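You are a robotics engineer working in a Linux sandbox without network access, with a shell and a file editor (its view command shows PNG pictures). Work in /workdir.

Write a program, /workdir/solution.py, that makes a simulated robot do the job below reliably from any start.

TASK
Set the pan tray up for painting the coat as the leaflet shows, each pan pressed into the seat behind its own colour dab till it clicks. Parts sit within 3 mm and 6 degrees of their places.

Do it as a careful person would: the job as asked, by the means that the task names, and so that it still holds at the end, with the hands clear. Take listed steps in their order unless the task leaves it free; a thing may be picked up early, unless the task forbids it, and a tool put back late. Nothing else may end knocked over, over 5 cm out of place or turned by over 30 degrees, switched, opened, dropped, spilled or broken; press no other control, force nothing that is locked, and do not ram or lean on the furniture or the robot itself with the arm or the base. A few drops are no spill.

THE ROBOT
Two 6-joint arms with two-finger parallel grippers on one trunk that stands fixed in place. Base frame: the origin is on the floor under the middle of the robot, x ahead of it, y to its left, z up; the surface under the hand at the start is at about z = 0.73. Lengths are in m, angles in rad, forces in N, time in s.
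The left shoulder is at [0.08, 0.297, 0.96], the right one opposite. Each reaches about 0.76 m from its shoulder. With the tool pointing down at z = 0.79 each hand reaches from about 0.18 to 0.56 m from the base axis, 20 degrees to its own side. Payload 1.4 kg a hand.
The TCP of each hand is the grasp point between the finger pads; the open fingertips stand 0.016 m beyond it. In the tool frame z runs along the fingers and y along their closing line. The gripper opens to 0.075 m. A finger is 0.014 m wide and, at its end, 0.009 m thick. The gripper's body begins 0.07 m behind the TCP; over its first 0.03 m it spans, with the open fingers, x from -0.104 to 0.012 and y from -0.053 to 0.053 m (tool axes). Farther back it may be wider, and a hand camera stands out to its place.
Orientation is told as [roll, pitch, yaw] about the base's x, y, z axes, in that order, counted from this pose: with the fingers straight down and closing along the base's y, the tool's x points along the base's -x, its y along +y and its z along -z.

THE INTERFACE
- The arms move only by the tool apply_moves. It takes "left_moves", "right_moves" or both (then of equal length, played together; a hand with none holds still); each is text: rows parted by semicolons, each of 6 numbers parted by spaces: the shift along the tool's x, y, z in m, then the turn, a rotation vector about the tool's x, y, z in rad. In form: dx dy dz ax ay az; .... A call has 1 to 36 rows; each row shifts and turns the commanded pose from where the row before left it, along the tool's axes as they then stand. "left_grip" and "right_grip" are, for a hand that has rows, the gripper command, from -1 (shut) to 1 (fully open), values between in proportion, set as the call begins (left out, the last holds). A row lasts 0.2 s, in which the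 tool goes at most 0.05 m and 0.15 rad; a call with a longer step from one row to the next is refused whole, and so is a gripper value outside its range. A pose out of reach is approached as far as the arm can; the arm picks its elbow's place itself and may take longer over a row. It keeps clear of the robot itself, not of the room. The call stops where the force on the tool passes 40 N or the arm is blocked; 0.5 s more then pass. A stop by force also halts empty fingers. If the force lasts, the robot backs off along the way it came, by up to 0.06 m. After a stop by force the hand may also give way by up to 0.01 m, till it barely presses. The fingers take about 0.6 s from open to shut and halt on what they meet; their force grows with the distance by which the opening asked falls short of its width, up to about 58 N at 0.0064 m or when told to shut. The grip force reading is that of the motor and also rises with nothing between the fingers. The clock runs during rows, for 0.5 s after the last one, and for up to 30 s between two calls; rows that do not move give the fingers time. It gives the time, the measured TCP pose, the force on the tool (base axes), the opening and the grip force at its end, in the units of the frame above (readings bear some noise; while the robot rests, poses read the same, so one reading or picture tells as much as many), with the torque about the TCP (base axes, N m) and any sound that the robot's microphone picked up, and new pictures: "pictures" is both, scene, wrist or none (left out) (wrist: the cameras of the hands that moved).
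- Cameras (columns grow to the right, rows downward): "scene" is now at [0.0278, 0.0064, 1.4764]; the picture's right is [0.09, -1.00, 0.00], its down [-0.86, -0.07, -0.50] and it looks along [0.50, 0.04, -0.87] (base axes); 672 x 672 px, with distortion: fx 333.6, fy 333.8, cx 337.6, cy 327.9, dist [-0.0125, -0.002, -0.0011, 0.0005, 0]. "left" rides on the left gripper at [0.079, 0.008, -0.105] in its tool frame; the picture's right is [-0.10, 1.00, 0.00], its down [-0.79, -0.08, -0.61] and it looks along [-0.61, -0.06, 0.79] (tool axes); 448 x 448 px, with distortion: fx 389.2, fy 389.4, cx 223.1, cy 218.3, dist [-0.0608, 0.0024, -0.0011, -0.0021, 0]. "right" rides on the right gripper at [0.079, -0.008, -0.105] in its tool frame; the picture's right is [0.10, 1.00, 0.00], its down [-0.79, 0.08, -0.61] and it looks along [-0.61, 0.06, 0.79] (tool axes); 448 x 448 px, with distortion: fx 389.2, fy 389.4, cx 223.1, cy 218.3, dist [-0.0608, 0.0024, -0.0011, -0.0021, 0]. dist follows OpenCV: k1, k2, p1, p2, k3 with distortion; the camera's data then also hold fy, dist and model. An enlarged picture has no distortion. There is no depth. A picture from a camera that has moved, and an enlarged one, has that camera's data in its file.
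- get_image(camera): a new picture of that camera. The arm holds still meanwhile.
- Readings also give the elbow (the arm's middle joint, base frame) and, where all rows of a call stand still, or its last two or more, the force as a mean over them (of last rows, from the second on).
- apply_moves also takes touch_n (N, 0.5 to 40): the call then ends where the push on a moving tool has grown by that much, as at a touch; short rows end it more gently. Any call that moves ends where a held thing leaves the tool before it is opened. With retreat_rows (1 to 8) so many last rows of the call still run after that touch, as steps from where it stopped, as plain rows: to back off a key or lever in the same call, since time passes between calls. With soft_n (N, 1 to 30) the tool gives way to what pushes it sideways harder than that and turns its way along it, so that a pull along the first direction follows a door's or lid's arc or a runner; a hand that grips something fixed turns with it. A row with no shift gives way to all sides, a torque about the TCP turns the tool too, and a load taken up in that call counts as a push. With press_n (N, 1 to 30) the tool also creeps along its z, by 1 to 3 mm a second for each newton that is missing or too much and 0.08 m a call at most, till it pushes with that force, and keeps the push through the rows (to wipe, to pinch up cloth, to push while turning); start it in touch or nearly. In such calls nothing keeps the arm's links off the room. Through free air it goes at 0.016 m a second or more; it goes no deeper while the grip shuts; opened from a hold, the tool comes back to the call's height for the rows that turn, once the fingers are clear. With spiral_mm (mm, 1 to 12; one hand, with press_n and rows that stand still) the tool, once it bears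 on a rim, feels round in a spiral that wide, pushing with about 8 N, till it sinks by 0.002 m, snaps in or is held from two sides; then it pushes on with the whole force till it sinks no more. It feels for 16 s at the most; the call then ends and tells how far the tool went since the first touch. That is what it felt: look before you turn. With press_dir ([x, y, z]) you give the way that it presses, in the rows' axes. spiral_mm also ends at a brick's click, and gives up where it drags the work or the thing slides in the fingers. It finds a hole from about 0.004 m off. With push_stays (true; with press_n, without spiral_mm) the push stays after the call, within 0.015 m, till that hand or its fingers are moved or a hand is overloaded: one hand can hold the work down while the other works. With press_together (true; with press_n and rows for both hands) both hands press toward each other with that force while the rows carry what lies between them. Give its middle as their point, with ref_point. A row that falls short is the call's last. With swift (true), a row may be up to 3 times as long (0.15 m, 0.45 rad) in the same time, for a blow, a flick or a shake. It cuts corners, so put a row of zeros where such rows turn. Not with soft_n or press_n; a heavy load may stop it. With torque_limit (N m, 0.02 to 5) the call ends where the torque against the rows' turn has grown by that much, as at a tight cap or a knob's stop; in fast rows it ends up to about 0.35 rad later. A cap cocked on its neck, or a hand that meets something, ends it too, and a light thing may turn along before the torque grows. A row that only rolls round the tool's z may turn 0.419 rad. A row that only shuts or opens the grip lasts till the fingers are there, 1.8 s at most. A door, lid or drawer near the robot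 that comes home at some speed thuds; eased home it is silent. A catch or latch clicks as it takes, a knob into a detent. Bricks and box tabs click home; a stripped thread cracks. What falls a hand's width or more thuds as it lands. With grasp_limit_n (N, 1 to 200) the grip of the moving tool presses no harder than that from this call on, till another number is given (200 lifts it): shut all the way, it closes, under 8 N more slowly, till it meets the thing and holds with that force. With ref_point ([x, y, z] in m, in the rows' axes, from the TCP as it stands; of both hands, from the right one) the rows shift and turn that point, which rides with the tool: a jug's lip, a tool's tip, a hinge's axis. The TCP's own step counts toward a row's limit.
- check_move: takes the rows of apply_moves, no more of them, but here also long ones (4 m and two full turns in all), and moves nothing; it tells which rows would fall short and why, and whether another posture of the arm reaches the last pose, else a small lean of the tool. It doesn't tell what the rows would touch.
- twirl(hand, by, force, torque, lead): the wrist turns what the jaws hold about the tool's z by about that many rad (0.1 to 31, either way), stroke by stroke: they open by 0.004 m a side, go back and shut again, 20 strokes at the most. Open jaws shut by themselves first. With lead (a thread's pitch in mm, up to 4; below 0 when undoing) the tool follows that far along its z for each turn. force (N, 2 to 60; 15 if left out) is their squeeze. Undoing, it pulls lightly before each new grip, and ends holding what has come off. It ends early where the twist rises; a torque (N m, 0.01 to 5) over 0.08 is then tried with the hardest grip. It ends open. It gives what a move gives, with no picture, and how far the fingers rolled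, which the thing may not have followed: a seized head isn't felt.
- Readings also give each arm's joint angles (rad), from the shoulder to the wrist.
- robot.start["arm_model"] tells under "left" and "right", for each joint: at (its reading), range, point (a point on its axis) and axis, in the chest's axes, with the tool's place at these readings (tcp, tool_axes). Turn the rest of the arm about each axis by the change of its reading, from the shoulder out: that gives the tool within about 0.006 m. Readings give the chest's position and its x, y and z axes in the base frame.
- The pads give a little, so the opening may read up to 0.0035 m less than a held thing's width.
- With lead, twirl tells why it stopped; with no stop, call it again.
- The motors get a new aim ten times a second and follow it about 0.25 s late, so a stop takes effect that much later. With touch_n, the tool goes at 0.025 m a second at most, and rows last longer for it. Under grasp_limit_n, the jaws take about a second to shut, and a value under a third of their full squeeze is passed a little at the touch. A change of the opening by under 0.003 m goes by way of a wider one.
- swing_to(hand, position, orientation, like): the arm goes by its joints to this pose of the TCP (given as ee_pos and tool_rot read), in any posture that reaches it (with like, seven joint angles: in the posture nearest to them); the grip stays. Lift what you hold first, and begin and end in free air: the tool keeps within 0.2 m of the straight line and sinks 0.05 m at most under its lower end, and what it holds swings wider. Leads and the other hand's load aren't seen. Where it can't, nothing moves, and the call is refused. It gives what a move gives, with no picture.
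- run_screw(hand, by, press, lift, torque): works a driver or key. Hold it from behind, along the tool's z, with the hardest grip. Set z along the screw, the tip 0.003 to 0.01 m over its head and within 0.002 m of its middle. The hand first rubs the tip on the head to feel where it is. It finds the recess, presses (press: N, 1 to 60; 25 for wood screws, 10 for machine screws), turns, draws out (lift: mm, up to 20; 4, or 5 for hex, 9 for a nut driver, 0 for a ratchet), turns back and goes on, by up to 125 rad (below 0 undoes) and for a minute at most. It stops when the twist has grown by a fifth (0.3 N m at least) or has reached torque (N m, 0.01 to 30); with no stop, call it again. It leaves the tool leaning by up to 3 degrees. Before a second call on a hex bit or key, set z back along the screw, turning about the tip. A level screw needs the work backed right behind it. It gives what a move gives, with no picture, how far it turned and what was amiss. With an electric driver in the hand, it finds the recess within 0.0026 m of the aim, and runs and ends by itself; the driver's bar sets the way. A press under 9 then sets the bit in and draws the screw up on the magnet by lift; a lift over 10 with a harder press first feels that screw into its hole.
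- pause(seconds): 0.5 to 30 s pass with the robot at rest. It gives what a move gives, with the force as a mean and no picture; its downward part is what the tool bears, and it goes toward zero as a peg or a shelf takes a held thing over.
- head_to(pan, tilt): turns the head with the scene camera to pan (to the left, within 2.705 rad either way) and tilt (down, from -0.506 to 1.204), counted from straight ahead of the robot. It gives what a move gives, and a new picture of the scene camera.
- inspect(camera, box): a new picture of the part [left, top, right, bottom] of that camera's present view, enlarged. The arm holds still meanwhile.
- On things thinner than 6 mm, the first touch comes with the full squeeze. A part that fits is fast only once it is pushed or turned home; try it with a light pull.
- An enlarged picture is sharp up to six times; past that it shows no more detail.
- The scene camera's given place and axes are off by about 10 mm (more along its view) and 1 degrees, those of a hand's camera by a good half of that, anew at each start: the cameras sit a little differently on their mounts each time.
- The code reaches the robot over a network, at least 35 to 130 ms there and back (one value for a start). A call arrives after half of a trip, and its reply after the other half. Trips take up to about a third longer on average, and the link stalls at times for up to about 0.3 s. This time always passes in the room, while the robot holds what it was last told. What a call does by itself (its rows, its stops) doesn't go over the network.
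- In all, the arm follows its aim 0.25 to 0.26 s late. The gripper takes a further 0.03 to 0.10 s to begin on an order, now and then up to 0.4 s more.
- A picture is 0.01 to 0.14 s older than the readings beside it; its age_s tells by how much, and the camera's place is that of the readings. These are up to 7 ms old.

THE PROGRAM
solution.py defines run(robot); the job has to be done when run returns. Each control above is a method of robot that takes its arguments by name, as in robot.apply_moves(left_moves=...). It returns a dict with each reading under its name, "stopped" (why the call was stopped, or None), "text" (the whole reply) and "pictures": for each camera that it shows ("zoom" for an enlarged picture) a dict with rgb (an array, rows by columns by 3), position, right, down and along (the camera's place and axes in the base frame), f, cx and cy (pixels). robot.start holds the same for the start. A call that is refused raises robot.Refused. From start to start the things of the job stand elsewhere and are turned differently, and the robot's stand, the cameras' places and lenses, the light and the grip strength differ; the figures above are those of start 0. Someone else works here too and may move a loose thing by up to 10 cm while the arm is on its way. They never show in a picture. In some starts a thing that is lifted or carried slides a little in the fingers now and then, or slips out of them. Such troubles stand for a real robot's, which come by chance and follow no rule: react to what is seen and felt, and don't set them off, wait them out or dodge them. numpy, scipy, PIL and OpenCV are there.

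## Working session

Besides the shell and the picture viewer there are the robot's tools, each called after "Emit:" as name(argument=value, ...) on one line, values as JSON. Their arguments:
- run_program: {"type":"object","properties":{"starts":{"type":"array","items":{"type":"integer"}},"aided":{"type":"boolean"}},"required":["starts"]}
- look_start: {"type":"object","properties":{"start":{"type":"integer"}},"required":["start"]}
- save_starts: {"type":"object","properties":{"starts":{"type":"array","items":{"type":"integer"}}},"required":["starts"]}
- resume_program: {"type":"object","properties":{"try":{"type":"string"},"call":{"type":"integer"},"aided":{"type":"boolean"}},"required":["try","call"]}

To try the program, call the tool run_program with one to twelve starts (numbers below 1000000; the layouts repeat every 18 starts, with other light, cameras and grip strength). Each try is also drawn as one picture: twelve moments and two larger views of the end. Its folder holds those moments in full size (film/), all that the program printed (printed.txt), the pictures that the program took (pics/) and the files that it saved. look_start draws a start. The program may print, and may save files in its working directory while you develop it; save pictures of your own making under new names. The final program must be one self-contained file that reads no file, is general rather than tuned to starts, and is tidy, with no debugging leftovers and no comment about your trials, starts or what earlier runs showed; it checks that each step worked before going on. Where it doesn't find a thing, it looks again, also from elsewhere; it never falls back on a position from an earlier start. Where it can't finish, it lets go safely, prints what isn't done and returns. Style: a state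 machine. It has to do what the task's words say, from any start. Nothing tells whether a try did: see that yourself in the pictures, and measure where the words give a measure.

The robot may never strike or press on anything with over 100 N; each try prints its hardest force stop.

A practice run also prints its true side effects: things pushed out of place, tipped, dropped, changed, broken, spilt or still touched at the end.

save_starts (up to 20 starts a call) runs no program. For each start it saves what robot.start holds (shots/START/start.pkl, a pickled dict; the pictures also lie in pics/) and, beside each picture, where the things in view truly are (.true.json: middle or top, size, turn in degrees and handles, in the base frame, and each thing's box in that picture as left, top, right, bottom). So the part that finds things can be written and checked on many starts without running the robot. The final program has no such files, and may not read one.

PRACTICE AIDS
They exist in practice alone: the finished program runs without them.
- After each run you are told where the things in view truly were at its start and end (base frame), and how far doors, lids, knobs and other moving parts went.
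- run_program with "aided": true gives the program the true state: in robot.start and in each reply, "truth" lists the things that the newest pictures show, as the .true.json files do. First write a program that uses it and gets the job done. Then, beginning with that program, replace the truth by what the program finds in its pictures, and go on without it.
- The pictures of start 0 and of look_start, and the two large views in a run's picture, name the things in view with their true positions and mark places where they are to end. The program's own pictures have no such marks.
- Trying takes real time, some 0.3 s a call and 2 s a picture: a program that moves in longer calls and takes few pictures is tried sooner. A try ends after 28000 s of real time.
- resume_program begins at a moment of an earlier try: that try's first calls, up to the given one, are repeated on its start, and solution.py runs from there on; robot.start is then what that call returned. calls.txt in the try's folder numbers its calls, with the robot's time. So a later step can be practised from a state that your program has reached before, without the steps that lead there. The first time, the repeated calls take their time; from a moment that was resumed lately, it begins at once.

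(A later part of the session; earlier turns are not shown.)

```bash
cd /workdir; cat src/p5*.py src/p6*.py
```

```text
# ---------------------------------------------------------------------------------- the arms

SHOULDER, WRIST, LONGEST = np.array([60.0, 300, 960]), np.array([-44, 0, -166.3]), 508.0
CAMERA = np.array([79.0, 8, -105])
DOWN = np.diag([-1.0, 1, -1])
OPEN = 75.0
STILL = "0 0 0 0 0 0"


class Trouble(Exception):
    """A step did not work."""


def posture(side, T):
    """For a tool pose, or a stack: the arm's swing, its wrist's place out and up, and the wrist's angles."""
    x, y, z = np.moveaxis(T[..., :3, :3], -2, 0)
    wrist = T[..., :3, 3] + T[..., :3, :3] @ WRIST - SHOULDER * (1, side, 1)
    swing = np.arctan2(wrist[..., 1:2], wrist[..., :1])
    ahead, aside = np.cos(swing) * x + np.sin(swing) * y, np.cos(swing) * y - np.sin(swing) * x
    pitch = np.arctan2(ahead[..., 2:], z[..., 2:]) % (2 * np.pi)
    first = np.cos(pitch) * ahead - np.sin(pitch) * z
    return np.concatenate([swing, norm(wrist[..., :2], axis=-1, keepdims=True) - 20 - 74 * np.sin(pitch),
                           wrist[..., 2:] - 74 * np.cos(pitch), pitch, -np.arcsin(aside[..., 2:].clip(-1, 1)),
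                           np.arctan2(-first[..., 1:2], first[..., :1])], -1)


def tools_in(side, postures):
    """The tool poses of a stack of postures."""
    swing, out, up, pitch, yaw, roll = postures.T
    radius = out + 20 + 74 * np.sin(pitch)
    T = np.tile(np.eye(4), (len(postures), 1, 1))
    T[:, :3, :3] = (Rotation.from_euler("ZYX", np.c_[swing, pitch, yaw])
                    * Rotation.from_rotvec(np.outer(roll, Z))).as_matrix()
    T[:, :3, 3] = (np.c_[radius * np.cos(swing), radius * np.sin(swing), up + 74 * np.cos(pitch)]
                   + SHOULDER * (1, side, 1) - T[:, :3, :3] @ WRIST)
    return T


def slack(postures):
    """How far postures are from the arm's nearest limit, in degrees or, for its stretch, in mm."""
    swing, out, up, pitch, yaw, roll = np.moveaxis(postures, -1, 0)
    stretch = np.hypot(out, up)
    bend = np.arccos(((stretch ** 2 - 264 ** 2 - 252.2 ** 2) / (2 * 264 * 252.2)).clip(-1, 1))
    shoulder = np.arctan2(out, up) - np.arctan2(252.2 * np.sin(bend), 264 + 252.2 * np.cos(bend))
    elbow = bend + 0.24
    left = [1.9 - abs(swing), 1.5 + shoulder, 3.0 - elbow, 1.53 - abs(pitch - shoulder - elbow),
            1.53 - abs(yaw), 2.05 - abs(roll)]
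    return np.minimum(np.degrees(np.min(left, axis=0)), LONGEST - stretch)


def hand_cloud(opening):
    """Points over the hand in the tool frame, each with the room that it asks for."""
    points = []
    for z in (16, 12, 8, 3, -3, -9, -15, -24, -34, -45, -57, -70):
        back, thick = np.interp(-z, (-16, -8, 15, 70), (-7, -9, -28, -80)), np.interp(-z, (15, 70), (9, 29))
        points += [(x, side * (opening / 2 + out), z, max(0, -z / 20)) for side in (1, -1) for out in (0, thick)
                   for x in np.linspace(back, 7 if z > 10 else 8.5, 4)]
    points += [(x, y, z, 9) for z, half in ((-72, 53), (-105, 70)) for y in np.linspace(-half, half, 7)
               for x in np.linspace(-102, 10, 6) if z > -100 or x in (-102, 10)]
    points += [(83, y, -110, 20) for y in (-8, 8)] + [(x, 0, -112, 22) for x in (30, 55)] + [(*WRIST, 50)]
    return np.array(points, float)


def clearance(obstacles, poses, cloud, enough):
    """For each of a stack of poses, how far the cloud that it carries stays from the obstacles, up to enough."""
    points = (poses[:, :3, :3] @ cloud[:, :3].T + poses[:, :3, 3:]).transpose(1, 2, 0).astype(np.float32)
    low, high = points.min(2) - cloud[:, 3] - enough, points.max(2) + cloud[:, 3] + enough
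    least = np.full(len(poses), float(enough))
    for T, half, is_round in obstacles:
        extent = abs(T[:3, :3]) @ half
        near = ((low.T < T[:3, 3] + extent) & (high.T > T[:3, 3] - extent)).all(1)
        if near.any():
            back = inv(T).astype(np.float32)
            local = abs(np.tensordot(back[:3, :3], points[:, near], 1) + back[:3, 3, None, None])
            if is_round:
                local[0], local[1] = np.hypot(local[0], local[1]), 0
            beyond = local - np.float32(half)[:, None, None]
            distance = np.sqrt((beyond.clip(0) ** 2).sum(0)) + beyond.max(0).clip(None, 0)
            least = np.minimum(least, (distance - cloud[near, 3:]).min(0))
    return least


class Arm:
    """One arm, with what its camera has taught about where the hand truly is."""

    def __init__(self, name, start, call):
        self.name, self.call = name, call
        self.side = 1 if name == "left" else -1
        self.fixes = []                     # (posture, shift and turn from the read wrist to the true one)
        self.opening = OPEN                 # as last ordered
        self.lead = np.zeros(6)             # how far small moves have put the command ahead of the tool
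        self.note(start)
        told = inv(self.read) @ View(start["pictures"][name]).told
        self.mount = pose(CAMERA * (1, self.side, 1), told[:3, :3])
        self.rest = pose((220, 450 * self.side, 980), DOWN)

    def note(self, reply):
        turn = Rotation.from_euler("xyz", reply[self.name + "_tool_rot"]).as_matrix()
        self.read = pose(1000 * np.array(reply[self.name + "_ee_pos"]), turn @ DOWN)
        self.width = 1000 * reply[self.name + "_width"]
        self.reply = reply

    def apart(self, T):
        """How far the arm's posture at a pose, or at each of a stack, is from that of each fix."""
        here, known = (np.reshape(postures, (-1, 6)) / (1, 250, 250, 1, 1, 2)
                       for postures in (posture(self.side, T), [fix[0] for fix in self.fixes]))
        return cdist(here, known).reshape(T.shape[:-2] + (len(known),))

    def error(self, T):
        if not self.fixes:
            return np.zeros(6)
        weights = 1 / (self.apart(T) ** 2 + 0.02 ** 2) ** 2
        return weights / weights.sum(-1, keepdims=True) @ [fix[1] for fix in self.fixes]

    @property
    def tool(self):
        return self.true_for(self.read)

    def true_for(self, reading):
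        return moved(reading @ pose(WRIST), self.error(reading)) @ pose(-WRIST)

    def reading_for(self, T, rounds=3):
        reading = T
        for _ in range(rounds):
            reading = moved(T @ pose(WRIST), -self.error(reading)) @ pose(-WRIST)
        return reading

    def learn(self, tool):
        """Notes where the tool truly is now."""
        self.fixes = [fix for fix, apart in zip(self.fixes, self.apart(self.read)) if apart > 0.15]
        self.fixes.append((posture(self.side, self.read), gap(self.read @ pose(WRIST), tool @ pose(WRIST))))

    def leeway(self, tools):
        """How far true tool poses are from the arm's limits, and the camera from looking at the robot's plate."""
        tools = self.reading_for(tools, 1)
        return np.minimum(slack(posture(self.side, tools)), (tools @ self.mount)[..., 0, 3] - ROBOT_FRONT + 4)

    def within_reach(self, T):
        """A tool pose, drawn in so far that the elbow stays bent: a straight arm misreads its force."""
        swing, out, up = posture(self.side, self.reading_for(T))[:3]
        excess = max(out - np.sqrt((LONGEST + 2) ** 2 - up ** 2), 0)
        return pose(-excess * np.array([np.cos(swing), np.sin(swing), 0])) @ T

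    def order(self, rows, opening=None):
        orders = {self.name + "_moves": ";".join(rows)}
        if opening is not None:
            orders[self.name + "_grip"] = float(2 * min(opening / OPEN, 1) - 1)
            self.opening = opening
        self.note(self.call("apply_moves", **orders))
        return self.reply

    def rows_through(self, readings, stride):
        rows, here = [], self.read
        for there in readings:
            step = gap(pose(), inv(here) @ there)
            count = int(max(norm(step[:3]) / stride, norm(step[3:]) / 7)) + 1
            for k in range(count):
                shift = pose(turn=-step[3:] * k / count)[:3, :3] @ step[:3] / count
                rows.append(" ".join(f"{value:.6f}" for value in np.r_[shift / 1000, np.radians(step[3:] / count)]))
            here = there
        return rows

    def follow(self, path, stride=35, opening=None):
        """Takes the tool through a list of true poses."""
        rows = self.rows_through([self.reading_for(self.within_reach(T)) for T in path], stride)
        self.lead = np.zeros(6)
        for first in range(0, len(rows), 35):
            if self.order(rows[first:first + 35] + [STILL], opening)["stopped"]:
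                raise Trouble(f"the {self.name} arm was stopped: {self.reply['stopped']}")
            opening = None

    def nudge(self, by):
        """A small move. What the soft joints leave undone of it adds to the command's lead."""
        aim, lead = self.within_reach(moved(self.tool, by)), self.lead
        self.follow([aim], 10)
        self.lead = lead + gap(self.tool, aim)

    def relax(self, left):
        """Takes the command's lead back till so much is left, so that the hand bears on little."""
        lead = norm(self.lead[:3])
        if lead > left + 2:
            self.nudge((left / lead - 1) * self.lead)

    def lift(self, height):
        """Draws the hand straight up."""
        self.follow([moved(self.tool, np.r_[Z * height - self.lead[:3], -self.lead[3:]])], 8)

    def steer(self, T, across, upright):
        """Takes the tool to a nearby pose, and mends what the joints' friction leaves undone."""
        for step in range(14):
            miss = gap(self.tool, T)
            if norm(miss[:2]) < across and abs(miss[2]) < upright and norm(miss[3:]) < 1.2:
                return
            if norm(self.lead[:3]) > 18:
                break
            self.nudge(miss * (0.55 if norm(miss[:3]) < 5 else 0.9))
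            across, upright = across + 0.03 * step, upright + 0.03 * step
        if norm(gap(self.tool, T)[:3]) > 4:
            raise Trouble(f"the {self.name} hand does not get to its aim")

    def sink(self, T, lead, force):
        """Lowers the tool along the plumb line of a pose till something clicks or bears it."""
        for _ in range(30):
            bears = -self.lead[2] > lead or self.reply[self.name + "_contact_force"][2] > force
            if bears or "snap" in str(self.reply.get("heard")):
                return
            by = 0.55 * gap(self.tool, T)
            by[2] = -2.0 if self.lead[2] > -9 else -3.0
            self.nudge(by)

    def grip(self, opening):
        self.order([STILL], opening)

    def route(self, goal, obstacles, cloud, margin):
        """The lowest way that keeps a cloud of points clear, to a pose at or above a goal."""
        start, aim = self.read, self.reading_for(goal)
        ends = posture(self.side, np.array([start, aim]))
        turn = np.degrees(abs(ends[1] - ends[0])[[0, 3, 4, 5]].max())
        part = np.linspace(0, 1, int(max(norm(gap(start, aim)[:3]) / 22, turn / 6)) + 2)
        slope = start[2, 3] + part * (aim[2, 3] - start[2, 3])
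        best = None
        for lift, pull in itertools.product(range(0, 161, 8), (0, 60, -50, 130)):
            postures = np.linspace(*ends, len(part))
            postures[:, 1] -= pull * np.sin(np.pi * part)
            postures[:, 2] += np.maximum(slope, slope.min() + lift) - tools_in(self.side, postures)[:, 2, 3]
            postures[:, 1] = np.minimum(postures[:, 1], np.sqrt(LONGEST ** 2 - postures[:, 2] ** 2))
            path = np.array([self.true_for(T) for T in tools_in(self.side, postures)])
            room = min(clearance(obstacles, path, cloud, margin).min(), margin + 2 + 2 * slack(postures)[1:].min())
            if best is None or room > best[0] + 1:
                best = room, list(path)
            if room >= margin:
                break
        room, path = best
        if room < 0:
            raise Trouble(f"the {self.name} arm has no free way")
        lower = np.array([raised(goal, height) for height in np.linspace(path[-1][2, 3] - goal[2, 3], 0, 20)])
        clear = np.cumprod(clearance(obstacles, lower, cloud, margin) >= room).sum()
        return path + list(lower[1:clear][-1:])

    def see(self):
        return View(self.call("get_image", camera=self.name)["pictures"][self.name], self.tool @ self.mount)


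# ---------------------------------------------------------------------------------- planning

PLAYS = (1.8, 2.8, 4, 6)                    # how far each finger may open to let go
PICK_PLAYS = np.array((7, 3.5, 2.2))        # and to get round a part
SEAT_WEIGHT, MAT_WEIGHT = 2.5, 0.5          # how much an awkward hand counts there
RELAY_COST = 4.0
PUSH_OPENING = 4.0
STRAINED = 9.0                              # a pick that costs more calls for the finer holds
# The part of a shape that the pads may bear on, and the axes along which they close, with a cost.
PINCHES = {PAN: (PAN.half, [(Y, 0), (X, 0.5)]), REST: (REST.half, [(Y, 0), (X, 1.5)]),
           DIPPER: ((4, 19, 15), [(Y, 0)]), DISH: ((4, 26, 9), [(Y, 0)]), BRUSH: ((40, 5, 3), [(Y, 0)])}
# A wall's distance from the middle, its width between flat pads, and how the tool may lean along it.
WALLS = {DIPPER: (17.5, 3.5, (-15, 0, 15)), REST: (0, 8, range(-50, 51, 10))}
# The tool's pose on a part and the width between the pads: once shut, and as the fingers go round it.
HOLD = np.dtype([("pose", float, (4, 4)), ("width", float), ("entry", float, (4, 4)), ("gape", float),
                 ("cost", float), ("skew", float), ("start", float, (4, 4)), ("play", float)])


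@functools.cache
def holds_of(shape, fine):
    """The ways to pinch a shape. A scant pinch costs more; skew is how far it lies beside the middle."""
    face, axes = PINCHES[shape]
    pad = np.array([(x, 0, z) for x in np.arange(-6.5, 7) for z in np.arange(-7.5, 16)])
    grid = ((range(0, 360, 5), range(-8, 9, 4), range(-16, 10, 2)) if fine
            else (range(0, 360, 10), [0], np.arange(-6, 10, 1.25)))
    found = []
    for (axis, extra), angle, aside, depth in itertools.product(axes, *grid):
        H = spin(Z, 90 * axis[0]) @ spin(Y, angle) @ pose((aside, 0, depth - 16))
        touched = apply(H, pad)
        touched = touched[(abs(touched) <= face).all(1)]
        if len(touched) > 25:
            middle, width = touched.mean(0), 2 * shape.half @ axis
            cost = extra + 2 * np.log(250 / len(touched)) + norm(middle[:2]) / 8
            # The thin brush rest may be met at a slant: it swivels as the pads close.
            for slant in (0, 13, -13, 26, -26) if fine and shape is REST and axis is Y and H[2, 2] < 0 else [0]:
                entry = pose(middle, Z * slant) @ pose(-middle) @ H
                found.append((H, width, entry, width + 0.8 * abs(slant), cost + abs(slant) / 4, norm(middle[:2]), pose(), 0))
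    return np.array(found + (tipping_holds(shape) if fine and shape in WALLS else []), HOLD)


def tipping_holds(shape):
    """Pinches on top of a wall that is met at a tilt, for a longer reach: the part tips as the pads close."""
    out, width, leans = WALLS[shape]
    found = []
    for yaw, lean, tip, depth in itertools.product((0, 180), leans, range(15, 56, 5), (15, 12, 9)):
        middle = np.array([0, out, shape.half[2] - depth / 2])
        H = pose(middle, Z * yaw) @ spin(Y, 180 + lean) @ pose((0, 0, depth / 2 - 16))
        entry = pose(middle, -X * tip) @ pose(-middle) @ H
        found.append((H, width, entry, width + depth * tip // 60, 45 / depth + tip / 6, out, pose(), 0))
    return found


class Leg:
    """One carry of a part: with this arm and hold, from one pose of the part to another."""

    def __init__(self, cost, arm, pick, end, last):
        self.cost, self.arm, self.pick, self.end, self.last = cost, arm, pick, end, last
        self.hold, self.width, self.entry, self.start, self.play = pick[["pose", "width", "entry", "start", "play"]][0]
        self.opening = min(pick["gape"][0] + 2 * self.play, OPEN)


def efforts(arm, part, holds, T, obstacles, play, entering=False):
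    """For each hold of a part at a pose: its cost, and the look-alike pose that suits it best."""
    poses, widths = (holds["entry"], holds["gape"]) if entering else (holds["pose"], holds["width"])
    alike = T @ np.array(part.shape.same)
    tools = alike[:, None] @ poses
    room = arm.leeway(tools).clip(-1)
    lean, eye = 180 - tilt(tools), tools[..., 2, :3] @ CAMERA
    cost = 10 * np.exp(-room / 6) + (lean / 25) ** 2 + ((90 - eye).clip(0) / 40) ** 2
    for tool in (tool for failed_arm, tool in part.failed if failed_arm is arm):
        near = norm(tools[..., :3, 3] - tool[:3, 3], axis=-1) < 25
        cost += 3 * near * (np.sum(tools[..., :3, :3] * tool[:3, :3], axis=(-2, -1)) > 2.95)
    cost[(room < 0) | (lean > 62) | (cost > cost.min(0) + 4)] = np.inf
    for width in np.unique(widths):
        live = np.isfinite(cost) & (widths == width)
        if live.any():
            clear = clearance(obstacles, tools[live], hand_cloud(width + 2 * play), 7).clip(0)
            cost[live] += np.where(clear > 0.8, 4 * np.exp(-clear / 1.5), np.inf)
    return cost.min(0), alike[cost.argmin(0)]


def cheapest(holds, count):
    return holds[np.argsort(holds["cost"])[:count]]


def picks(arm, part, obstacles, fine):
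    """The holds with the cost of taking a part up by them, its look-alike pose and each finger's play."""
    holds = holds_of(part.shape, fine).copy()
    costs, starts = map(np.array, zip(*(efforts(arm, part, holds, part.T, obstacles, play, True) for play in PICK_PLAYS)))
    costs += 14 / PICK_PLAYS[:, None] - 2
    choice = costs.argmin(0), np.arange(len(holds))
    holds["cost"] += costs[choice]
    holds["start"], holds["play"] = starts[choice], PICK_PLAYS[choice[0]]
    return cheapest(holds, 400)


def carrying(arm, part, holds, T, obstacles, last):
    """The cheapest carry to a pose by one of these holds."""
    cost, ends = efforts(arm, part, holds, T, obstacles, PLAYS[0] if last else PICK_PLAYS[0])
    totals = holds["cost"] + (SEAT_WEIGHT * cost + (holds["skew"] / 5) ** 2 if last else MAT_WEIGHT * cost)
    k = totals.argmin()
    return Leg(totals[k], arm, holds[[k]], ends[k], last)


def landings(world, part, obstacles, stance):
    """Poses of a part at roomy places on the mat, handy for both arms."""
    spots = np.array([world.mat @ pose((x, y, 0)) for x in range(-150, 136, 15) for y in range(-320, 321, 20)])
    standing = [(T, np.add(half, Z * 40), is_round) for T, half, is_round in obstacles[2:]]
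    room = clearance(standing, spots, np.array([[0, 0, 0, part.shape.half.max()]]), 30)
    merit = room - 0.06 * norm(spots[:, :2, 3] - (380, 0), axis=1)
    chosen = []
    for k in np.argsort(-merit):
        if room[k] > 6 and len(chosen) < 7 and all(norm(spots[k] - other) > 60 for other in chosen):
            chosen.append(spots[k])
    height = -apply(stance, part.bulk)[:, 2].min()
    yaws = range(0, 360 if stance[2, 2] < 0.5 or part.shape is BRUSH else 1 if part.shape.round else 180, 30)
    return [spot @ pose(Z * height, Z * yaw) @ stance for spot in chosen for yaw in yaws]


def plan_leg(world, arms, part):
    """The best next carry: home if one hold serves well for that, else to a spot on the mat."""
    obstacles = world.obstacles(but=part)
    for fine in (False, True):
        taking = {arm: picks(arm, part, obstacles, fine) for arm in arms}
        easiest = min(holds["cost"][0] for holds in taking.values())
        if easiest < STRAINED:
            break
    legs = [carrying(arm, part, holds, part.goal, obstacles, True) for arm, holds in taking.items()]
    seating = {arm: holds_of(part.shape, False).copy() for arm in arms}
    for arm, holds in seating.items():
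        holds["cost"] += SEAT_WEIGHT * efforts(arm, part, holds, part.goal, obstacles, PLAYS[0])[0]
    detour = RELAY_COST + 2 * part.relays
    if min(leg.cost for leg in legs) > easiest + detour + min(holds["cost"].min() for holds in seating.values()):
        for T in landings(world, part, obstacles, pose()):
            onward = min(((holds := cheapest(seating[arm], 100))["cost"]
                          + efforts(arm, part, holds, T, obstacles, PICK_PLAYS[0])[0]).min() for arm in arms)
            for arm, holds in taking.items():
                legs.append(carrying(arm, part, holds, T, obstacles, False))
                legs[-1].cost += detour + onward
    if tilt(part.T) > 135 and part.shape is not BRUSH:      # upside down: first onto its side
        legs = [carrying(arm, part, holds, T, obstacles, False) for arm, holds in taking.items()
                for T in landings(world, part, obstacles, part.shape.stances[1])]
    return best_of(legs)


def plan_put_down(world, part, leg, grip):
    """A carry that frees the hand of what it holds: to the mat, or else back to where it was."""
    obstacles, hold = world.obstacles(but=part), leg.pick.copy()
    hold["pose"] = inv(grip)
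    legs = [carrying(leg.arm, part, hold, T, obstacles, False) for T in landings(world, part, obstacles, pose())]
    return best_of(legs) or Leg(0, leg.arm, hold, leg.start, False)


def plan_push(world, arm, part):
    """A tool pose with the lowest spot of the shut fingertips on the middle of a seated pan."""
    pushes = np.zeros(22, HOLD)
    pushes["pose"] = [pose(Z * PAN.half[2], Z * yaw) @ spin(Y, 180 + lean) @ pose((7 * np.sign(lean), 0, -16))
                      for yaw in (0, 90) for lean in range(-50, 51, 10)]
    pushes["width"] = PUSH_OPENING
    leg = best_of([carrying(arm, part, pushes, part.goal, world.obstacles(but=part), True)])
    if leg is None:
        raise Trouble("the fingertips cannot get at it")
    return leg.end @ leg.hold


def best_of(legs):
    return min((leg for leg in legs if np.isfinite(leg.cost)), key=lambda leg: leg.cost, default=None)
```

```bash
cd /workdir; sed -n 1,270p src/p7*.py
```

```text
# ----------------------------------------------------------------------------- the state machine

# The head's pan and tilt, and the share of the tray's edges that must show from there.
HEAD_AIMS = [(0.0, 1.05, 0.86), (-0.15, 0.95, 0.8), (0.15, 1.15, 0.75), (0.0, 1.0, SURE)]
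ZOOM_SPOTS = np.array([(0, 160, 0), (30, -290, 0)])         # on the mat
LOOKOUTS = [(-250, -1), (230, 1), (-20, 1), (-480, -1)]     # along the mat, and which arm looks from there
TRIES = 10                                  # mishaps with one part before it is given up
# The way along which a part that stands on the rim of its seat is slid: along the tool's x and y.
SWEEP = [(0, 0), (-1.5, 0), (1.5, 0), (0, 1), (0, -1), (-2, 0), (-4, 0), (-1, 0), (2, 0), (4, 0), (0, 0)]
ARM_ERROR = (10, 10, 6, 1.7, 1.7, 1.7)      # how far a hand may be from where it is thought to be
# How far a part may be from where it is thought to be in the tool frame.
JUST_GRASPED, CARRIED, SLID = (0.7, 0.7, 0.7, 1, 1, 1), (0.7, 0.1, 0.7, 0.15, 1, 0.15), (3, 0.3, 3, 0.3, 4, 0.3)
BRUSH_CARRIED, BRUSH_SLID = (0.3, 1.5, 0.1, 0.1, 0.3, 1.5), (0.3, 0.3, 3, 0.3, 4, 0.3)      # along and across it


class Job:
    """Each state does one step, checks it, and gives the next state."""

    def __init__(self, robot):
        self.robot = robot
        self.arms = [Arm(name, robot.start, self.call) for name in ("left", "right")]
        self.world = self.part = self.leg = self.arm = None
        self.boxes = []                     # the parts of the scene camera's picture that are enlarged
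        self.backdrops = []                 # those pictures at first, if every part was found in them
        self.mend = pose()                  # takes the scene camera's told pose to its true one
        self.fixes = None                   # what was known of the arm before it went for the part
        self.grip = None                    # the pose of the held part in the tool frame
        self.eased = False                  # whether the held part has been slid into its seat
        self.catches = 0                    # how many hold a pan, by the sounds
        self.mishaps = 0                    # since the last part went home
        self.surveyed = False               # whether the table was looked over since a part was last moved

    def run(self):
        state = self.start
        while state:
            try:
                state = state()
            except Trouble as trouble:
                print(f"{self.part.name if self.part else 'Looking'}: {trouble}")
                self.mishaps += 1
                state = self.recover if self.world and self.mishaps < 3 * TRIES else self.finish

    def call(self, control, **arguments):
        """Uses a control of the robot, and listens: a pan snaps into its catch, and pops out of it."""
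        try:
            reply = getattr(self.robot, control)(**arguments)
        except self.robot.Refused as refusal:
            raise Trouble(f"{control} was refused: {refusal}") from None
        for sound in re.findall("snap|pop", str(reply.get("heard"))) if self.world else []:
            self.catches += 1 if sound == "snap" else -1
            if sound == "pop":
                for part in self.world.parts:
                    part.fast = False
            elif self.part and self.part.shape is PAN:
                self.part.clicked = self.part.fast = True
        return reply

    # States.

    def start(self):
        """Swings the arms out of the way, and finds the tray, the leaflet and the colour dabs."""
        for arm in self.arms:
            arm.follow([arm.rest])
        for pan, down, least in HEAD_AIMS:
            scene = View(self.call("head_to", pan=pan, tilt=down)["pictures"]["scene"])
            rough = find_tray(scene)
            self.boxes = [scene.box_round(spot, 135) for spot in apply(rough, ZOOM_SPOTS)]
            seen, support = refine_tray(self.zooms(rough), rough)
            if support < least:
                continue
            self.boxes = [scene.box_round(spot, 135) for spot in apply(seen, ZOOM_SPOTS)]
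            tray = pose((*seen[:2, 3], MAT_TOP), Z * gap(pose(), seen)[5])
            self.mend = tray @ inv(seen)
            views = self.zooms(tray)
            self.world = World(tray, find_leaflet(views, tray), read_dabs(views[0], tray))
            self.world.search(views)
            self.backdrops = views if all(part.T is not None for part in self.world.parts) else []
            return self.choose
        return self.finish

    def survey(self):
        """Looks over the table again with the arms out of the way."""
        world = self.world
        self.park()
        views = self.zooms(world.mat)
        world.follow_tray(views)
        for part in world.parts:
            if part.T is not None and not part.clicked:
                world.track(views, part)
        if self.part is None or self.part.tries < TRIES / 2:
            for view, earlier in zip(views, self.backdrops):
                view.erase_unchanged(earlier)
        world.search(views)
        self.surveyed = True
        return self.choose

    def seek(self):
        """Looks for a missing part with the hands' cameras."""
        world = self.world
        for along, side in LOOKOUTS:
            self.arm = next(arm for arm in self.arms if arm.side == side)
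            self.park(but=self.arm)
            x, y, _ = world.mat[:3, 3]
            self.travel(pose((max(x - 170, 280), y + along, MAT_TOP + 170), DOWN), OPEN)
            view = self.arm.see()
            self.take_bearing(view)
            take_light(view, world.mat)
            view.hide(self.things(but=world.parts))
            world.search([view])
            if self.part.T is not None:
                break
        return self.choose

    def choose(self):
        """Takes the leaflet's next step, and plans how to carry its part. A loose pan comes first."""
        self.part = self.leg = None
        if not all(arm.fixes for arm in self.arms):
            return self.calibrate
        due = self.doubted()[::-1] + [part for part in self.world.parts if not part.home]
        part = self.part = next((part for part in due if part.tries < TRIES), None)
        if part is None or part.shape is BRUSH and not self.world.rest.home:
            return self.finish if self.surveyed else self.survey
        if part.T is None:
            part.tries += 1
            return self.seek if self.surveyed and part.tries % 2 else self.survey
        if part.post:
            return self.revisit
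        self.leg = plan_leg(self.world, self.arms, part)
        if self.leg is None:
            part.tries += 2
            raise Trouble("no hand can get hold of it")
        self.arm, self.fixes = self.leg.arm, self.leg.arm.fixes
        self.park(but=self.arm)
        return self.approach

    def calibrate(self):
        """Measures an arm's camera mount against its fingers, and the arm against the tray."""
        arm = self.arm = next(arm for arm in self.arms[::-1] if not arm.fixes)
        self.park(but=arm)
        base = SHOULDER * (1, arm.side, 0)
        x, y, _ = self.world.tray[:3, 3] - base
        for nearer, aside in ((0, 0), (25, 4), (10, -5)):
            swing = pose(base, Z * (np.degrees(np.arctan2(y, x)) + aside * arm.side))
            self.travel(swing @ pose((min(np.hypot(x, y) - 50, 445) - nearer, 0, MAT_TOP + 90), DOWN), OPEN)
            view = arm.see()
            mount = find_mount(view, arm.mount, arm.width)
            if mount is None:
                continue
            arm.mount, view.camera = mount, arm.tool @ mount
            if any(self.take_bearing(view, doubt=doubt) for doubt in (1, 1.6, 2.2)):
                return self.choose
        raise Trouble(f"the {arm.name} hand's camera does not make out the fingers and the tray")

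    def approach(self):
        """Brings the hand over the part and finds the part there. If it lies otherwise, the plan is void."""
        part, leg = self.part, self.leg
        self.travel(raised(leg.start @ leg.entry, 38), leg.opening)
        if not self.spot(reach=1):
            part.tries += 1
            return self.survey
        off = gap(leg.start, likest(part.shape, part.T, leg.start))
        otherwise = norm(off[:3]) > 4 or norm(off[3:]) > 6
        if otherwise and part.tries % 2 == 0 or self.arm.leeway(leg.start @ leg.entry) < 0:
            part.tries += 1
            return self.choose
        return self.grasp

    def grasp(self):
        """Lowers the fingers round the part and shuts them."""
        arm, part, leg = self.arm, self.part, self.leg
        aim = likest(part.shape, part.T, leg.start) @ leg.entry
        tips = apply(aim, np.array([(7, 0, 16), (-7, 0, 16)]))[:, 2].min()
        up = Z - aim[:3, 1] * aim[2, 1]     # along the pads
        arm.steer(pose(up / up[2] * (apply(part.T, part.bulk)[:, 2].max() + 6 - tips)) @ aim, 2, 4)
        if not self.spot(reach=0.3):
            raise Trouble("it is not where it was")
        leg.start = likest(part.shape, part.T, leg.start)
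        if abs(leg.entry[2, 1]) > 0.1:      # the upper finger must get over the wall first
            arm.steer(raised(leg.start @ leg.entry, 9), 2, 3)
        arm.steer(leg.start @ leg.entry, min(1.5, leg.play / 3), 0.9)
        miss = gap(inv(leg.entry), inv(arm.tool) @ leg.start)
        arm.grip(0)
        self.surveyed = False
        if abs(arm.width - leg.width + 1.5) > 4:
            raise Trouble("the fingers did not close on it")
        self.grip, part.T, self.eased = moved(inv(leg.hold), miss * (1, 0, 1, 0, 1, 0)), None, False
        return self.carry

    def carry(self):
        """Lifts the part, sees how it sits in the fingers, and takes it to over its next place."""
        arm, leg = self.arm, self.leg
        arm.lift(18)
        self.feel(arm.see(), JUST_GRASPED)
        self.travel(self.seating())
        return self.line_up if leg.last else self.set_down

    def line_up(self):
        """Steers the part to just over its seat, by pictures that show both."""
        arm, part = self.arm, self.part
        for _ in range(5):
            off = self.off_seat()
            if norm(off[:2]) < 2.5 and abs(off[2] - part.depth - 5) < 4.5 and norm(off[3:]) < 2.5:
                break
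            arm.steer(raised(self.seating(), part.depth + 5), 1.2, 3)
        return self.press

    def press(self):
        """Lowers the part into its seat. A pan is pressed till it clicks; the others only drop in."""
        arm, part = self.arm, self.part
        arm.sink(self.seating(), 18 if part.shape is PAN else 14, 12)
        sunk = part.fast or self.eased or self.off_seat()[2] < (0.8 if part.shape is PAN else 2.8)
        arm.relax(9 if part.fast else 4)
        if not (sunk or part.fast):
            return self.ease_in
        return self.centre if part.shape is BRUSH else self.release

    def ease_in(self):
        """Slides the part lightly over the rim that it stands on, by pictures, till it drops into its seat."""
        arm, part = self.arm, self.part
        height = self.off_seat()[2]
        rim = arm.tool[2, 3]
        # The camera tells a part's distance poorly, but the rim's height is known.
        sight = (arm.tool @ self.grip - arm.tool @ arm.mount)[:3, 3]
        bias = sight[:2] / sight[2] * np.clip(height - part.depth, -4, 4)
        for spot in SWEEP:
            for _ in range(8):
                by = gap(arm.tool, self.seating())
                way = by[:2] + bias + arm.tool[:2, :2] @ spot
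                if norm(way) < 0.5 or arm.lead[:2] @ way > 12 * norm(way):
                    break
                step = way * np.clip(0.7, 1.2 / norm(way), 2.5 / norm(way))
                arm.nudge(np.r_[step, np.clip(-5 - arm.lead[2], -2, 2), 0.5 * by[3:]])
                self.off_seat()
                if part.fast or arm.tool[2, 3] < rim - min(height, part.depth) / 2:
                    self.eased = True
                    arm.nudge(-0.7 * arm.lead * (1, 1, 0, 0, 0, 0))
                    return self.press
        raise Trouble("it does not go into its seat")

    def centre(self):
        """Slides a brush along in its notches, by pictures, till its middle is at its place."""
        along = self.leg.end[:3, 0]
        for _ in range(6):
            off = self.off_seat()[:3] @ along
            if abs(off) < 0.8:
                break
            self.arm.nudge(np.r_[-along * np.clip(off, -1.5, 1.5), 0, 0, 0])
        return self.release

    def set_down(self):
        """Stands the part on the mat."""
        arm, part, leg = self.arm, self.part, self.leg
        self.feel(arm.see())
        aim = leg.end @ inv(self.grip)
        arm.follow([raised(aim, 10)], 10)
        arm.sink(aim, 12, 10)
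        arm.relax(4)
        part.relays += 1
        part.clicked = part.fast = False
        return self.release

    def release(self):
        """Opens the fingers as far as there is room, and draws them up clear of the part."""
        arm, part, leg = self.arm, self.part, self.leg
        obstacles = self.world.obstacles()
        tool = leg.end @ inv(self.grip)
        room = [clearance(obstacles, raised(tool, 2)[None], hand_cloud(leg.width + 2 * play), 2)[0] for play in PLAYS]
        part.T, self.grip = leg.end, None
```

```bash
cd /workdir; sed -n 270,520p src/p7*.py; cat dev/hook.py
```

```text
        part.T, self.grip = leg.end, None
        arm.grip(leg.width + 2 * max(play for play, left in zip(PLAYS, room) if left >= min(room[0], 1.5)))
        self.withdraw()
        return self.check if leg.last else self.survey

    def revisit(self):
        """Goes back for a close look at a part that may have left its seat."""
        self.arm, tool = self.part.post
        self.park(but=self.arm)
        self.travel(tool, OPEN)
        return self.check

    def check(self):
        """Sees whether the part sits in its seat."""
        arm, part = self.arm, self.part
        view = arm.see()
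        known = self.take_bearing(view)
        T, support = self.find(view, 2)
        seen, part.post = known and support > SURE, (arm, arm.tool)
        part.crooked = norm(part.off_goal(T)[3:])
        part.home = part.clicked and part not in self.doubted() if part.shape is PAN else seen and part.sits(T)
        if part.home:
            part.T, self.mishaps = part.goal, 0
        elif part.shape is PAN and (part.sits(T, 2) if seen else part.clicked):
            return self.secure
        else:
            print(f"{part.name}: it does not sit in its seat")
            part.T, part.post, part.clicked = T if support > SURE else None, None, False
            part.tries += 1
        return self.choose

    def secure(self):
        """Presses on a pan in its seat with the shut fingertips. If it was loose, it clicks."""
        arm, part = self.arm, self.part
        aim = plan_push(self.world, arm, part)
        self.travel(raised(aim, 20), PUSH_OPENING)
        if not self.take_bearing(arm.see()):
            raise Trouble("the hand's camera does not make out the tray")
        arm.steer(raised(aim, 6), 2, 3)
        arm.sink(aim, 22, 14)
        part.home = part.fast = part.clicked = part.fast or part.clicked and part.crooked < 3
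        part.tries += 1
        if self.catches < sum(pan.clicked for pan in self.world.parts) and not self.doubted():
            part = max((pan for pan in self.world.parts if pan.clicked), key=lambda pan: pan.crooked)
            part.home = part.fast = part.clicked = False
        if not part.clicked:
            print(f"{part.name}: it does not click, and is to be set in anew")
            part.post = None
        arm.relax(4)
        self.withdraw()
        return self.choose

    def recover(self):
        """Frees the hand after a mishap: what it still holds is stood on the mat."""
        arm, part, leg = self.arm, self.part, self.leg
        if part:
            part.tries += 1
        if self.holding():
            if part.fast:
                return self.release
            part.failed.append((arm, leg.end @ leg.hold))
            arm.lift(18)
            self.leg = plan_put_down(self.world, part, leg, self.grip)
            self.travel(self.leg.end @ inv(self.grip))
            return self.set_down
        if leg and self.grip is None:
            part.failed.append((arm, leg.start @ leg.entry))
            arm.fixes = self.fixes
        self.grip = None
        if arm:
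            self.let_go()
        return self.survey

    def finish(self):
        """Clears the hands away and tells what is left undone."""
        if self.world is None:
            print("Not done: the tray was not found.")
            return None
        try:
            if self.arm:
                self.let_go()
            self.park()
        except Trouble as trouble:
            print(f"Not done: the arms are not parked; {trouble}")
        for part in self.world.parts:
            if not part.home:
                print(f"Not done: {part.name} is not in its place.")
        if self.catches < sum(part.clicked for part in self.world.parts):
            print("Not done: a pan has popped out of its catch.")
        return None

    # Helpers.

    def holding(self):
        return self.grip is not None and self.arm.width > max(self.leg.width - 5, 1)

    def doubted(self):
        """If a catch has let go: the pans that have clicked, but not since."""
        clicked = [part for part in self.world.parts if part.clicked]
        return [part for part in clicked if not part.fast and self.catches < len(clicked)]

    def zooms(self, mat):
        """Enlarged pictures of the scene camera that together show the table."""
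        views = []
        for box in self.boxes:
            view = View(self.call("inspect", camera="scene", box=box)["pictures"]["zoom"])
            view.camera = self.mend @ view.told
            take_light(view, mat)
            views.append(view)
        return views

    def park(self, but=None):
        for arm in self.arms:
            if arm is not but and norm(arm.tool[:3, 3] - arm.rest[:3, 3]) > 40:
                arm.follow(arm.route(arm.rest, self.world.obstacles(), hand_cloud(arm.width), 18))

    def travel(self, goal, opening=None):
        """Takes the hand, and what it holds, to a pose or as near over it as is safe."""
        arm = self.arm
        if self.grip is None:
            cloud, margin = np.r_[hand_cloud(arm.width), hand_cloud(opening)], 18
        else:
            cloud, margin = np.r_[hand_cloud(arm.width), np.insert(apply(self.grip, self.part.bulk), 3, 0, axis=1)], 12
        arm.follow(arm.route(goal, self.world.obstacles(), cloud, margin), opening=opening)

    def seating(self):
        """The tool's pose that puts the part, as it now sits in the fingers, in its next place."""
        tool = (self.leg.end @ inv(self.grip))[None]
        room = clearance(self.world.obstacles(), tool, hand_cloud(self.leg.width + 2), 1)[0]
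        if self.arm.leeway(tool)[0] < -2 or room < -1.5:
            raise Trouble("it sits badly in the fingers")
        return tool[0]

    def off_seat(self):
        """The shift and turn from its seat to the held part, by a picture that shows both."""
        view = self.arm.see()
        self.feel(view)
        if not self.take_bearing(view) and not self.take_bearing(view, doubt=1.6):
            raise Trouble("the hand's camera does not make out the tray")
        return gap(self.leg.end, self.arm.tool @ self.grip)

    def withdraw(self):
        """Draws the hand straight up from between the parts."""
        arm = self.arm
        clear = arm.tool[2, 3] + 26
        for _ in range(3):
            if arm.tool[2, 3] < clear:
                arm.lift(clear + 5 - arm.tool[2, 3])

    def let_go(self):
        """Opens shut fingers, after lowering what they hold till it stands, and draws a low hand up."""
        arm = self.arm
        if self.grip is not None:
            arm.sink(arm.tool, 12, 10)
        arm.relax(4)
        if arm.opening == 0 and arm.width > 1:
            arm.grip(arm.width + 7)
        if arm.tool[2, 3] < MAT_TOP + 70:
            self.withdraw()

    def things(self, but):
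        """The hand and the parts, as (pose, shape), save for some parts."""
        arm = self.arm
        found = [(arm.tool, hand_shape(arm.width + 3))]
        found += [(part.T, part.shape) for part in self.world.parts if part.T is not None and part not in but]
        if self.grip is not None and self.part not in but:
            found.append((arm.tool @ self.grip, self.part.shape))
        return found

    def take_bearing(self, view, stands=False, doubt=1):
        """Learns where the hand truly is from the tray, or the brush stands, if the picture shows them well."""
        arm, world = self.arm, self.world
        seated = [part for part in world.parts if part.home]
        shape, known, least = ((STANDS, world.mat, 0.6) if stands else
                               (TRAY.holding([(part.seat, part.shape) for part in seated]), world.tray, 0.72))
        view.hide(self.things(but=seated))
        T, support, _ = locate(view, shape, known, doubt * np.array(ARM_ERROR))
        if support > least:
            arm.learn(known @ inv(T) @ arm.tool)
            view.camera = arm.tool @ arm.mount
        return support > least

    def find(self, view, reach):
        """The part's pose and its support, in a picture whose camera's place is well known."""
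        part = self.part
        view.hide(self.things(but=[part]))
        seated = norm(part.off_goal(part.T)[:3]) < 12
        if part.shape is BRUSH:
            T = likest(BRUSH, pose((*part.T[:2, 3], part.goal[2, 3]), part.T[:3, :3]), part.T) if seated else part.T
            return locate(view, BRUSH, T, (reach, reach, 0.1, 0.1, 0.1, 2))[:2]
        return locate(view, part.look.sunk(part.depth) if seated else part.look, part.T, (reach, reach, 4, 5, 5, 5))[:2]

    def spot(self, reach):
        """Whether the part is under the hand. With no better landmark near, it tells where the hand truly is."""
        arm, part, world = self.arm, self.part, self.world
        view, place = arm.see(), part.T[:2, 3]
        on_stands = part.shape is BRUSH and part.T[2, 3] > MAT_TOP + 10
        if self.take_bearing(view) if world.on_tray(part.T) else on_stands and self.take_bearing(view, stands=True):
            part.T, support = self.find(view, 5 * reach)
        else:
            view.hide(self.things(but=[part]))
            lean = 7 if world.uneven(part, part.T) else 1.5
            for doubt in (reach, 1.8 * reach):
                seen, support, _ = locate(view, part.look, part.T, doubt * np.array((10, 10, 6, lean, lean, 6)))
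                if support > SURE:
                    break
            if norm(seen[:2, 3] - place) > 12:
                if not part.tries:
                    return False
                take_light(view, world.mat)
                support *= world.misfit(view, part, seen) < 3 and norm(gap(seen, part.T)[:3]) < 40
            if support > SURE:
                part.T = world.laid(part, pose((*place, 0), seen[:3, :3]))
                arm.learn(part.T @ inv(seen) @ arm.tool)
        if support <= SURE:
            part.T = None
            part.sought.append(place)
        return support > SURE

    def feel(self, view, spread=CARRIED):
        """Measures how the held part sits in the fingers, and so follows it if it slides."""
        arm, part = self.arm, self.part
        if not self.holding():
            raise Trouble("it has slipped from the fingers")
        view.hide(self.things(but=[part]))
        held, look, wider, axes = arm.tool @ self.grip, part.look, SLID, arm.tool[:3, :3]
        if part.shape is BRUSH:
            spread, wider, axes = BRUSH_CARRIED, BRUSH_SLID, levelled(BRUSH, held)[:3, :3]
        elif norm((off := part.off_goal(held))[:2]) < 3:
            look = look.sunk(min(part.depth + off[2], part.depth))
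        seen, support, _ = fit([view], look, held, spread, frame=axes)
        if support < 0.8:
            slid, better, _ = locate(view, look, held, wider, axes)
            seen = slid if better > support + 0.13 else seen
        self.grip = inv(arm.tool) @ seen


def run(robot):
    Job(robot).run()


# ======================= development hook =======================
import pickle, time, traceback, os
np.set_printoptions(suppress=True, linewidth=200, precision=2)
LOG = []; TRACE = []; JOB = [None]; PIC = [0]; T0 = time.time()
def say(*a):
    TRACE.append(f"[{len(LOG)} t{next((l[2]['time_s'] for l in LOG[::-1] if 'time_s' in l[2]),0)}] " + ' '.join(str(x) for x in a))
class Proxy:
    def __init__(s, robot): s._r = robot; s.start = robot.start; s.Refused = robot.Refused
    def __getattr__(s, name):
        def call(**k):
            r = getattr(s._r, name)(**k)
            light = dict(r); light['pictures'] = {c: {a: b for a, b in p.items() if a != 'rgb'} for c, p in r.get('pictures', {}).items()}
            LOG.append((name, k, light))
            if r.get('pictures'): PIC[0] = len(LOG)
            extra = [l for l in r.get('text', '').split('\n') if l.strip() and not any(l.startswith(p) for p in ('time_s', 'left', 'right', 'chest', 'head pan', 'stopped'))]
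            if name != 'apply_moves' and r.get('heard'): say('  HEARD', name, r['heard'])
            if name == 'apply_moves' and (r.get('stopped') or 'press_n' in k or 'touch_n' in k or 'heard' in r.get('text', '') or any('short' in l for l in extra)):
                arm = 'left' if 'left_moves' in k else 'right'
                say('  MOVE', {a: b for a, b in k.items() if 'moves' not in a and a != 'press_dir'}, 'F', r[arm + '_contact_force'], 'w', r[arm + '_width'], (r.get('stopped') or '')[:110], ' | '.join(extra)[:400])
            return r
        return call
def overlay(view, items, name):
    k = 2; im = cv2.resize(np.uint8(255 * (view.rgb / 255.) ** 0.7), None, fx=k, fy=k, interpolation=cv2.INTER_CUBIC)
    cols = [(255, 0, 0), (0, 200, 0), (0, 120, 255), (255, 0, 255), (255, 160, 0)]
    for j, (shape, T) in enumerate(items):
        for u, w in view.outline(shape, T)[1]:
            cv2.circle(im, (int(((u + .5) * k - .5) * 16), int(((w + .5) * k - .5) * 16)), 18, cols[j % 5], -1, cv2.LINE_AA, 4)
    cv2.imwrite(f'ov_{PIC[0]:04d}_{name}.jpg', im[..., ::-1], [cv2.IMWRITE_JPEG_QUALITY, 85])
LASTFIT = []; _fit = fit
def fit(views, shape, *a, **k):
    r = _fit(views, shape, *a, **k); LASTFIT.append((views[0], shape, r)); return r
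SNAP = []
def snap(job, name):
    w = job.world
    SNAP.append(dict(name=name, call=len(LOG), pic=PIC[0], grip=job.grip, part=w.parts.index(job.part) if job.part else None,
                     arm=job.arm.name if job.arm else None, tool=job.arm.tool if job.arm else None, mount=job.arm.mount if job.arm else None,
                     width=job.arm.width if job.arm else None, Ts=[p.T for p in w.parts] if w else None, homes=[p.home for p in w.parts] if w else None,
                     tray=w and w.tray, leg=None if job.leg is None else {k: v for k, v in vars(job.leg).items() if k != 'arm'}))
def wrap(name):
    f = getattr(Job, name)
    def g(job, *a, **k):
        LASTFIT.clear(); before = job.grip; tb = job.arm.tool if job.arm else None; snap(job, 'in ' + name)
        try:
            return f(job, *a, **k)
        finally:
            try: report(job, name, before, tb)
            except Exception: say('report failed', traceback.format_exc()[-300:])
            snap(job, name)
    setattr(Job, name, g)
def report(job, name, before, tb):
    arm, part, leg = job.arm, job.part, job.leg
    best = lambda shape: max((x for x in LASTFIT if (x[1].half == part.shape.half).all()), key=lambda x: x[2][1], default=None)
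    if name in ('start', 'survey') and job.world:
        say(name, 'tray', job.world.tray[:2, 3], f'{max(x[2][1] for x in LASTFIT if x[1] is TRAY):.2f}', 'leaflet ' + str(sorted({round(float(x[2][1]), 2) for x in LASTFIT if x[1] is LEAFLET})[::-1][:3]) if name == 'start' else '', 'missing', [p.name for p in job.world.parts if p.T is None], 'doubted', [p.name for p in job.world.parts if p.post and not p.home])
        for j, v in enumerate({id(x[0]): x[0] for x in LASTFIT if x[1] is not TRAY_ON_MAT and (name != 'start' or x[1] is not TRAY)}.values()):
            overlay(v, [(p.shape, p.T) for p in job.world.parts if p.T is not None] + [(TRAY, job.world.tray), (LEAFLET, job.world.leaflet)], f'{name}{j}')
    elif name == 'choose' and part and leg and part.T is not None:
        a, b = leg.start @ leg.entry, leg.end @ leg.hold
        say(f"== {part.name} at {part.T[:3,3].round(0)} tilt {tilt(part.T):.0f}: {leg.arm.name} c{leg.cost:.1f} w{leg.width:.0f}/{leg.opening:.0f} lean {180-tilt(a):.0f},{180-tilt(b):.0f} slack {slack(posture(leg.arm.side,a)):.0f},{slack(posture(leg.arm.side,b)):.0f}", '' if leg.last else f'via {leg.end[:3,3].round(0)}')
    elif name == 'take_bearing':
        b = max((x for x in LASTFIT if x[1] is STANDS or (x[1].half == TRAY.half).all()), key=lambda x: x[2][1])
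        say('  bearing' + (' stands' if b[1] is STANDS else ''), f'{b[2][1]:.2f}', 'd', gap(tb, arm.tool).round(1), '' if job.grip is None else f'off {-part.off_goal(arm.tool @ job.grip).round(1)} lead {arm.lead[:3].round(1)}')
        overlay(b[0], [(b[1], job.world.tray if b[1] is TRAY else job.world.mat)], 'tray')
    elif name == 'spot':
        b = best(part.shape)
        say('  spot', f'{b[2][1]:.2f}', 'd', gap(tb, arm.tool).round(1), 'err', arm.error(arm.read).round(1))
        overlay(b[0], [(part.look, b[2][0])], 'spot')
    elif name == 'feel' and LASTFIT:
        b = best(part.shape)
        say('  feel', f'{b[2][1]:.2f}', 'w', round(arm.width, 1), 'grip-plan', gap(inv(leg.hold), job.grip).round(1) if job.grip is not None else None)
        overlay(b[0], [(part.look, b[2][0])], 'feel')
    elif name == 'check':
        b = best(part.shape)
        if b and part.T is not None:
            pass
        if b:
            say('  check', f'{b[2][1]:.2f}', 'off', -part.off_goal(b[2][0]).round(1), 'home', part.home); overlay(b[0], [(part.look, b[2][0])], 'check')
    elif name == 'calibrate':
        say('  mount', arm.mount[:3, 3] - CAMERA * (1, arm.side, 1))
    elif name == 'press' and job.grip is not None:
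        say('  pressed:', 'clicked', part.fast, 'eased', job.eased)
    elif name == 'approach':
        pass
    elif name == 'ease_in':
        say('  eased:', job.eased, 'lead', arm.lead[:3].round(1))
    elif name == 'secure':
        say('  secure', part.name, 'catches', job.catches, 'clicked', sum(p.clicked for p in job.world.parts))
    else:
        say(' ', name)
for _n in ('start', 'survey', 'seek', 'choose', 'take_bearing', 'spot', 'feel', 'check', 'calibrate', 'press', 'recover', 'finish', 'revisit', 'secure', 'approach', 'ease_in'):
    if hasattr(Job, _n): wrap(_n)
_sink = Arm.sink
def sink(arm, T, *a):
    n = len(LOG); _sink(arm, T, *a); say('  sink', len(LOG) - n, 'miss', gap(T, arm.tool)[:3].round(1), 'lead', arm.lead[:3].round(1), 'Fz', arm.reply[arm.name + '_contact_force'][2])
Arm.sink = sink
_print = print
def print(*a): say('PRINT', *a); _print(f'[{len(LOG)}]', *a)
def run(robot):
    proxy = Proxy(robot)
    if robot.start['time_s'] > 0:
        pics = {n: robot.get_image(camera=n)['pictures'][n] for n in ('left', 'right')}
        proxy.start = dict(robot.pause(seconds=0.5)); proxy.start['pictures'] = pics
    job = Job(proxy)
    try:
        if 'prepare' in globals(): prepare(job)
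        job.run()
    except Exception:
        print(traceback.format_exc())
    finally:
        open('trace.txt', 'w').write('\n'.join(TRACE))
        w = job.world
        pickle.dump(dict(log=LOG, snap=SNAP, tray=w and w.mat, leaflet=w and w.leaflet, tones=w and [p.tone for p in w.parts], mend=job.mend), open('log.pkl', 'wb'))
        _print('real', round(time.time() - T0), 'cpu', round(time.process_time()), 'calls', len(LOG), 'catches', job.catches, 'pops', sum('pop' in str(l[2].get('heard')) for l in LOG))
```

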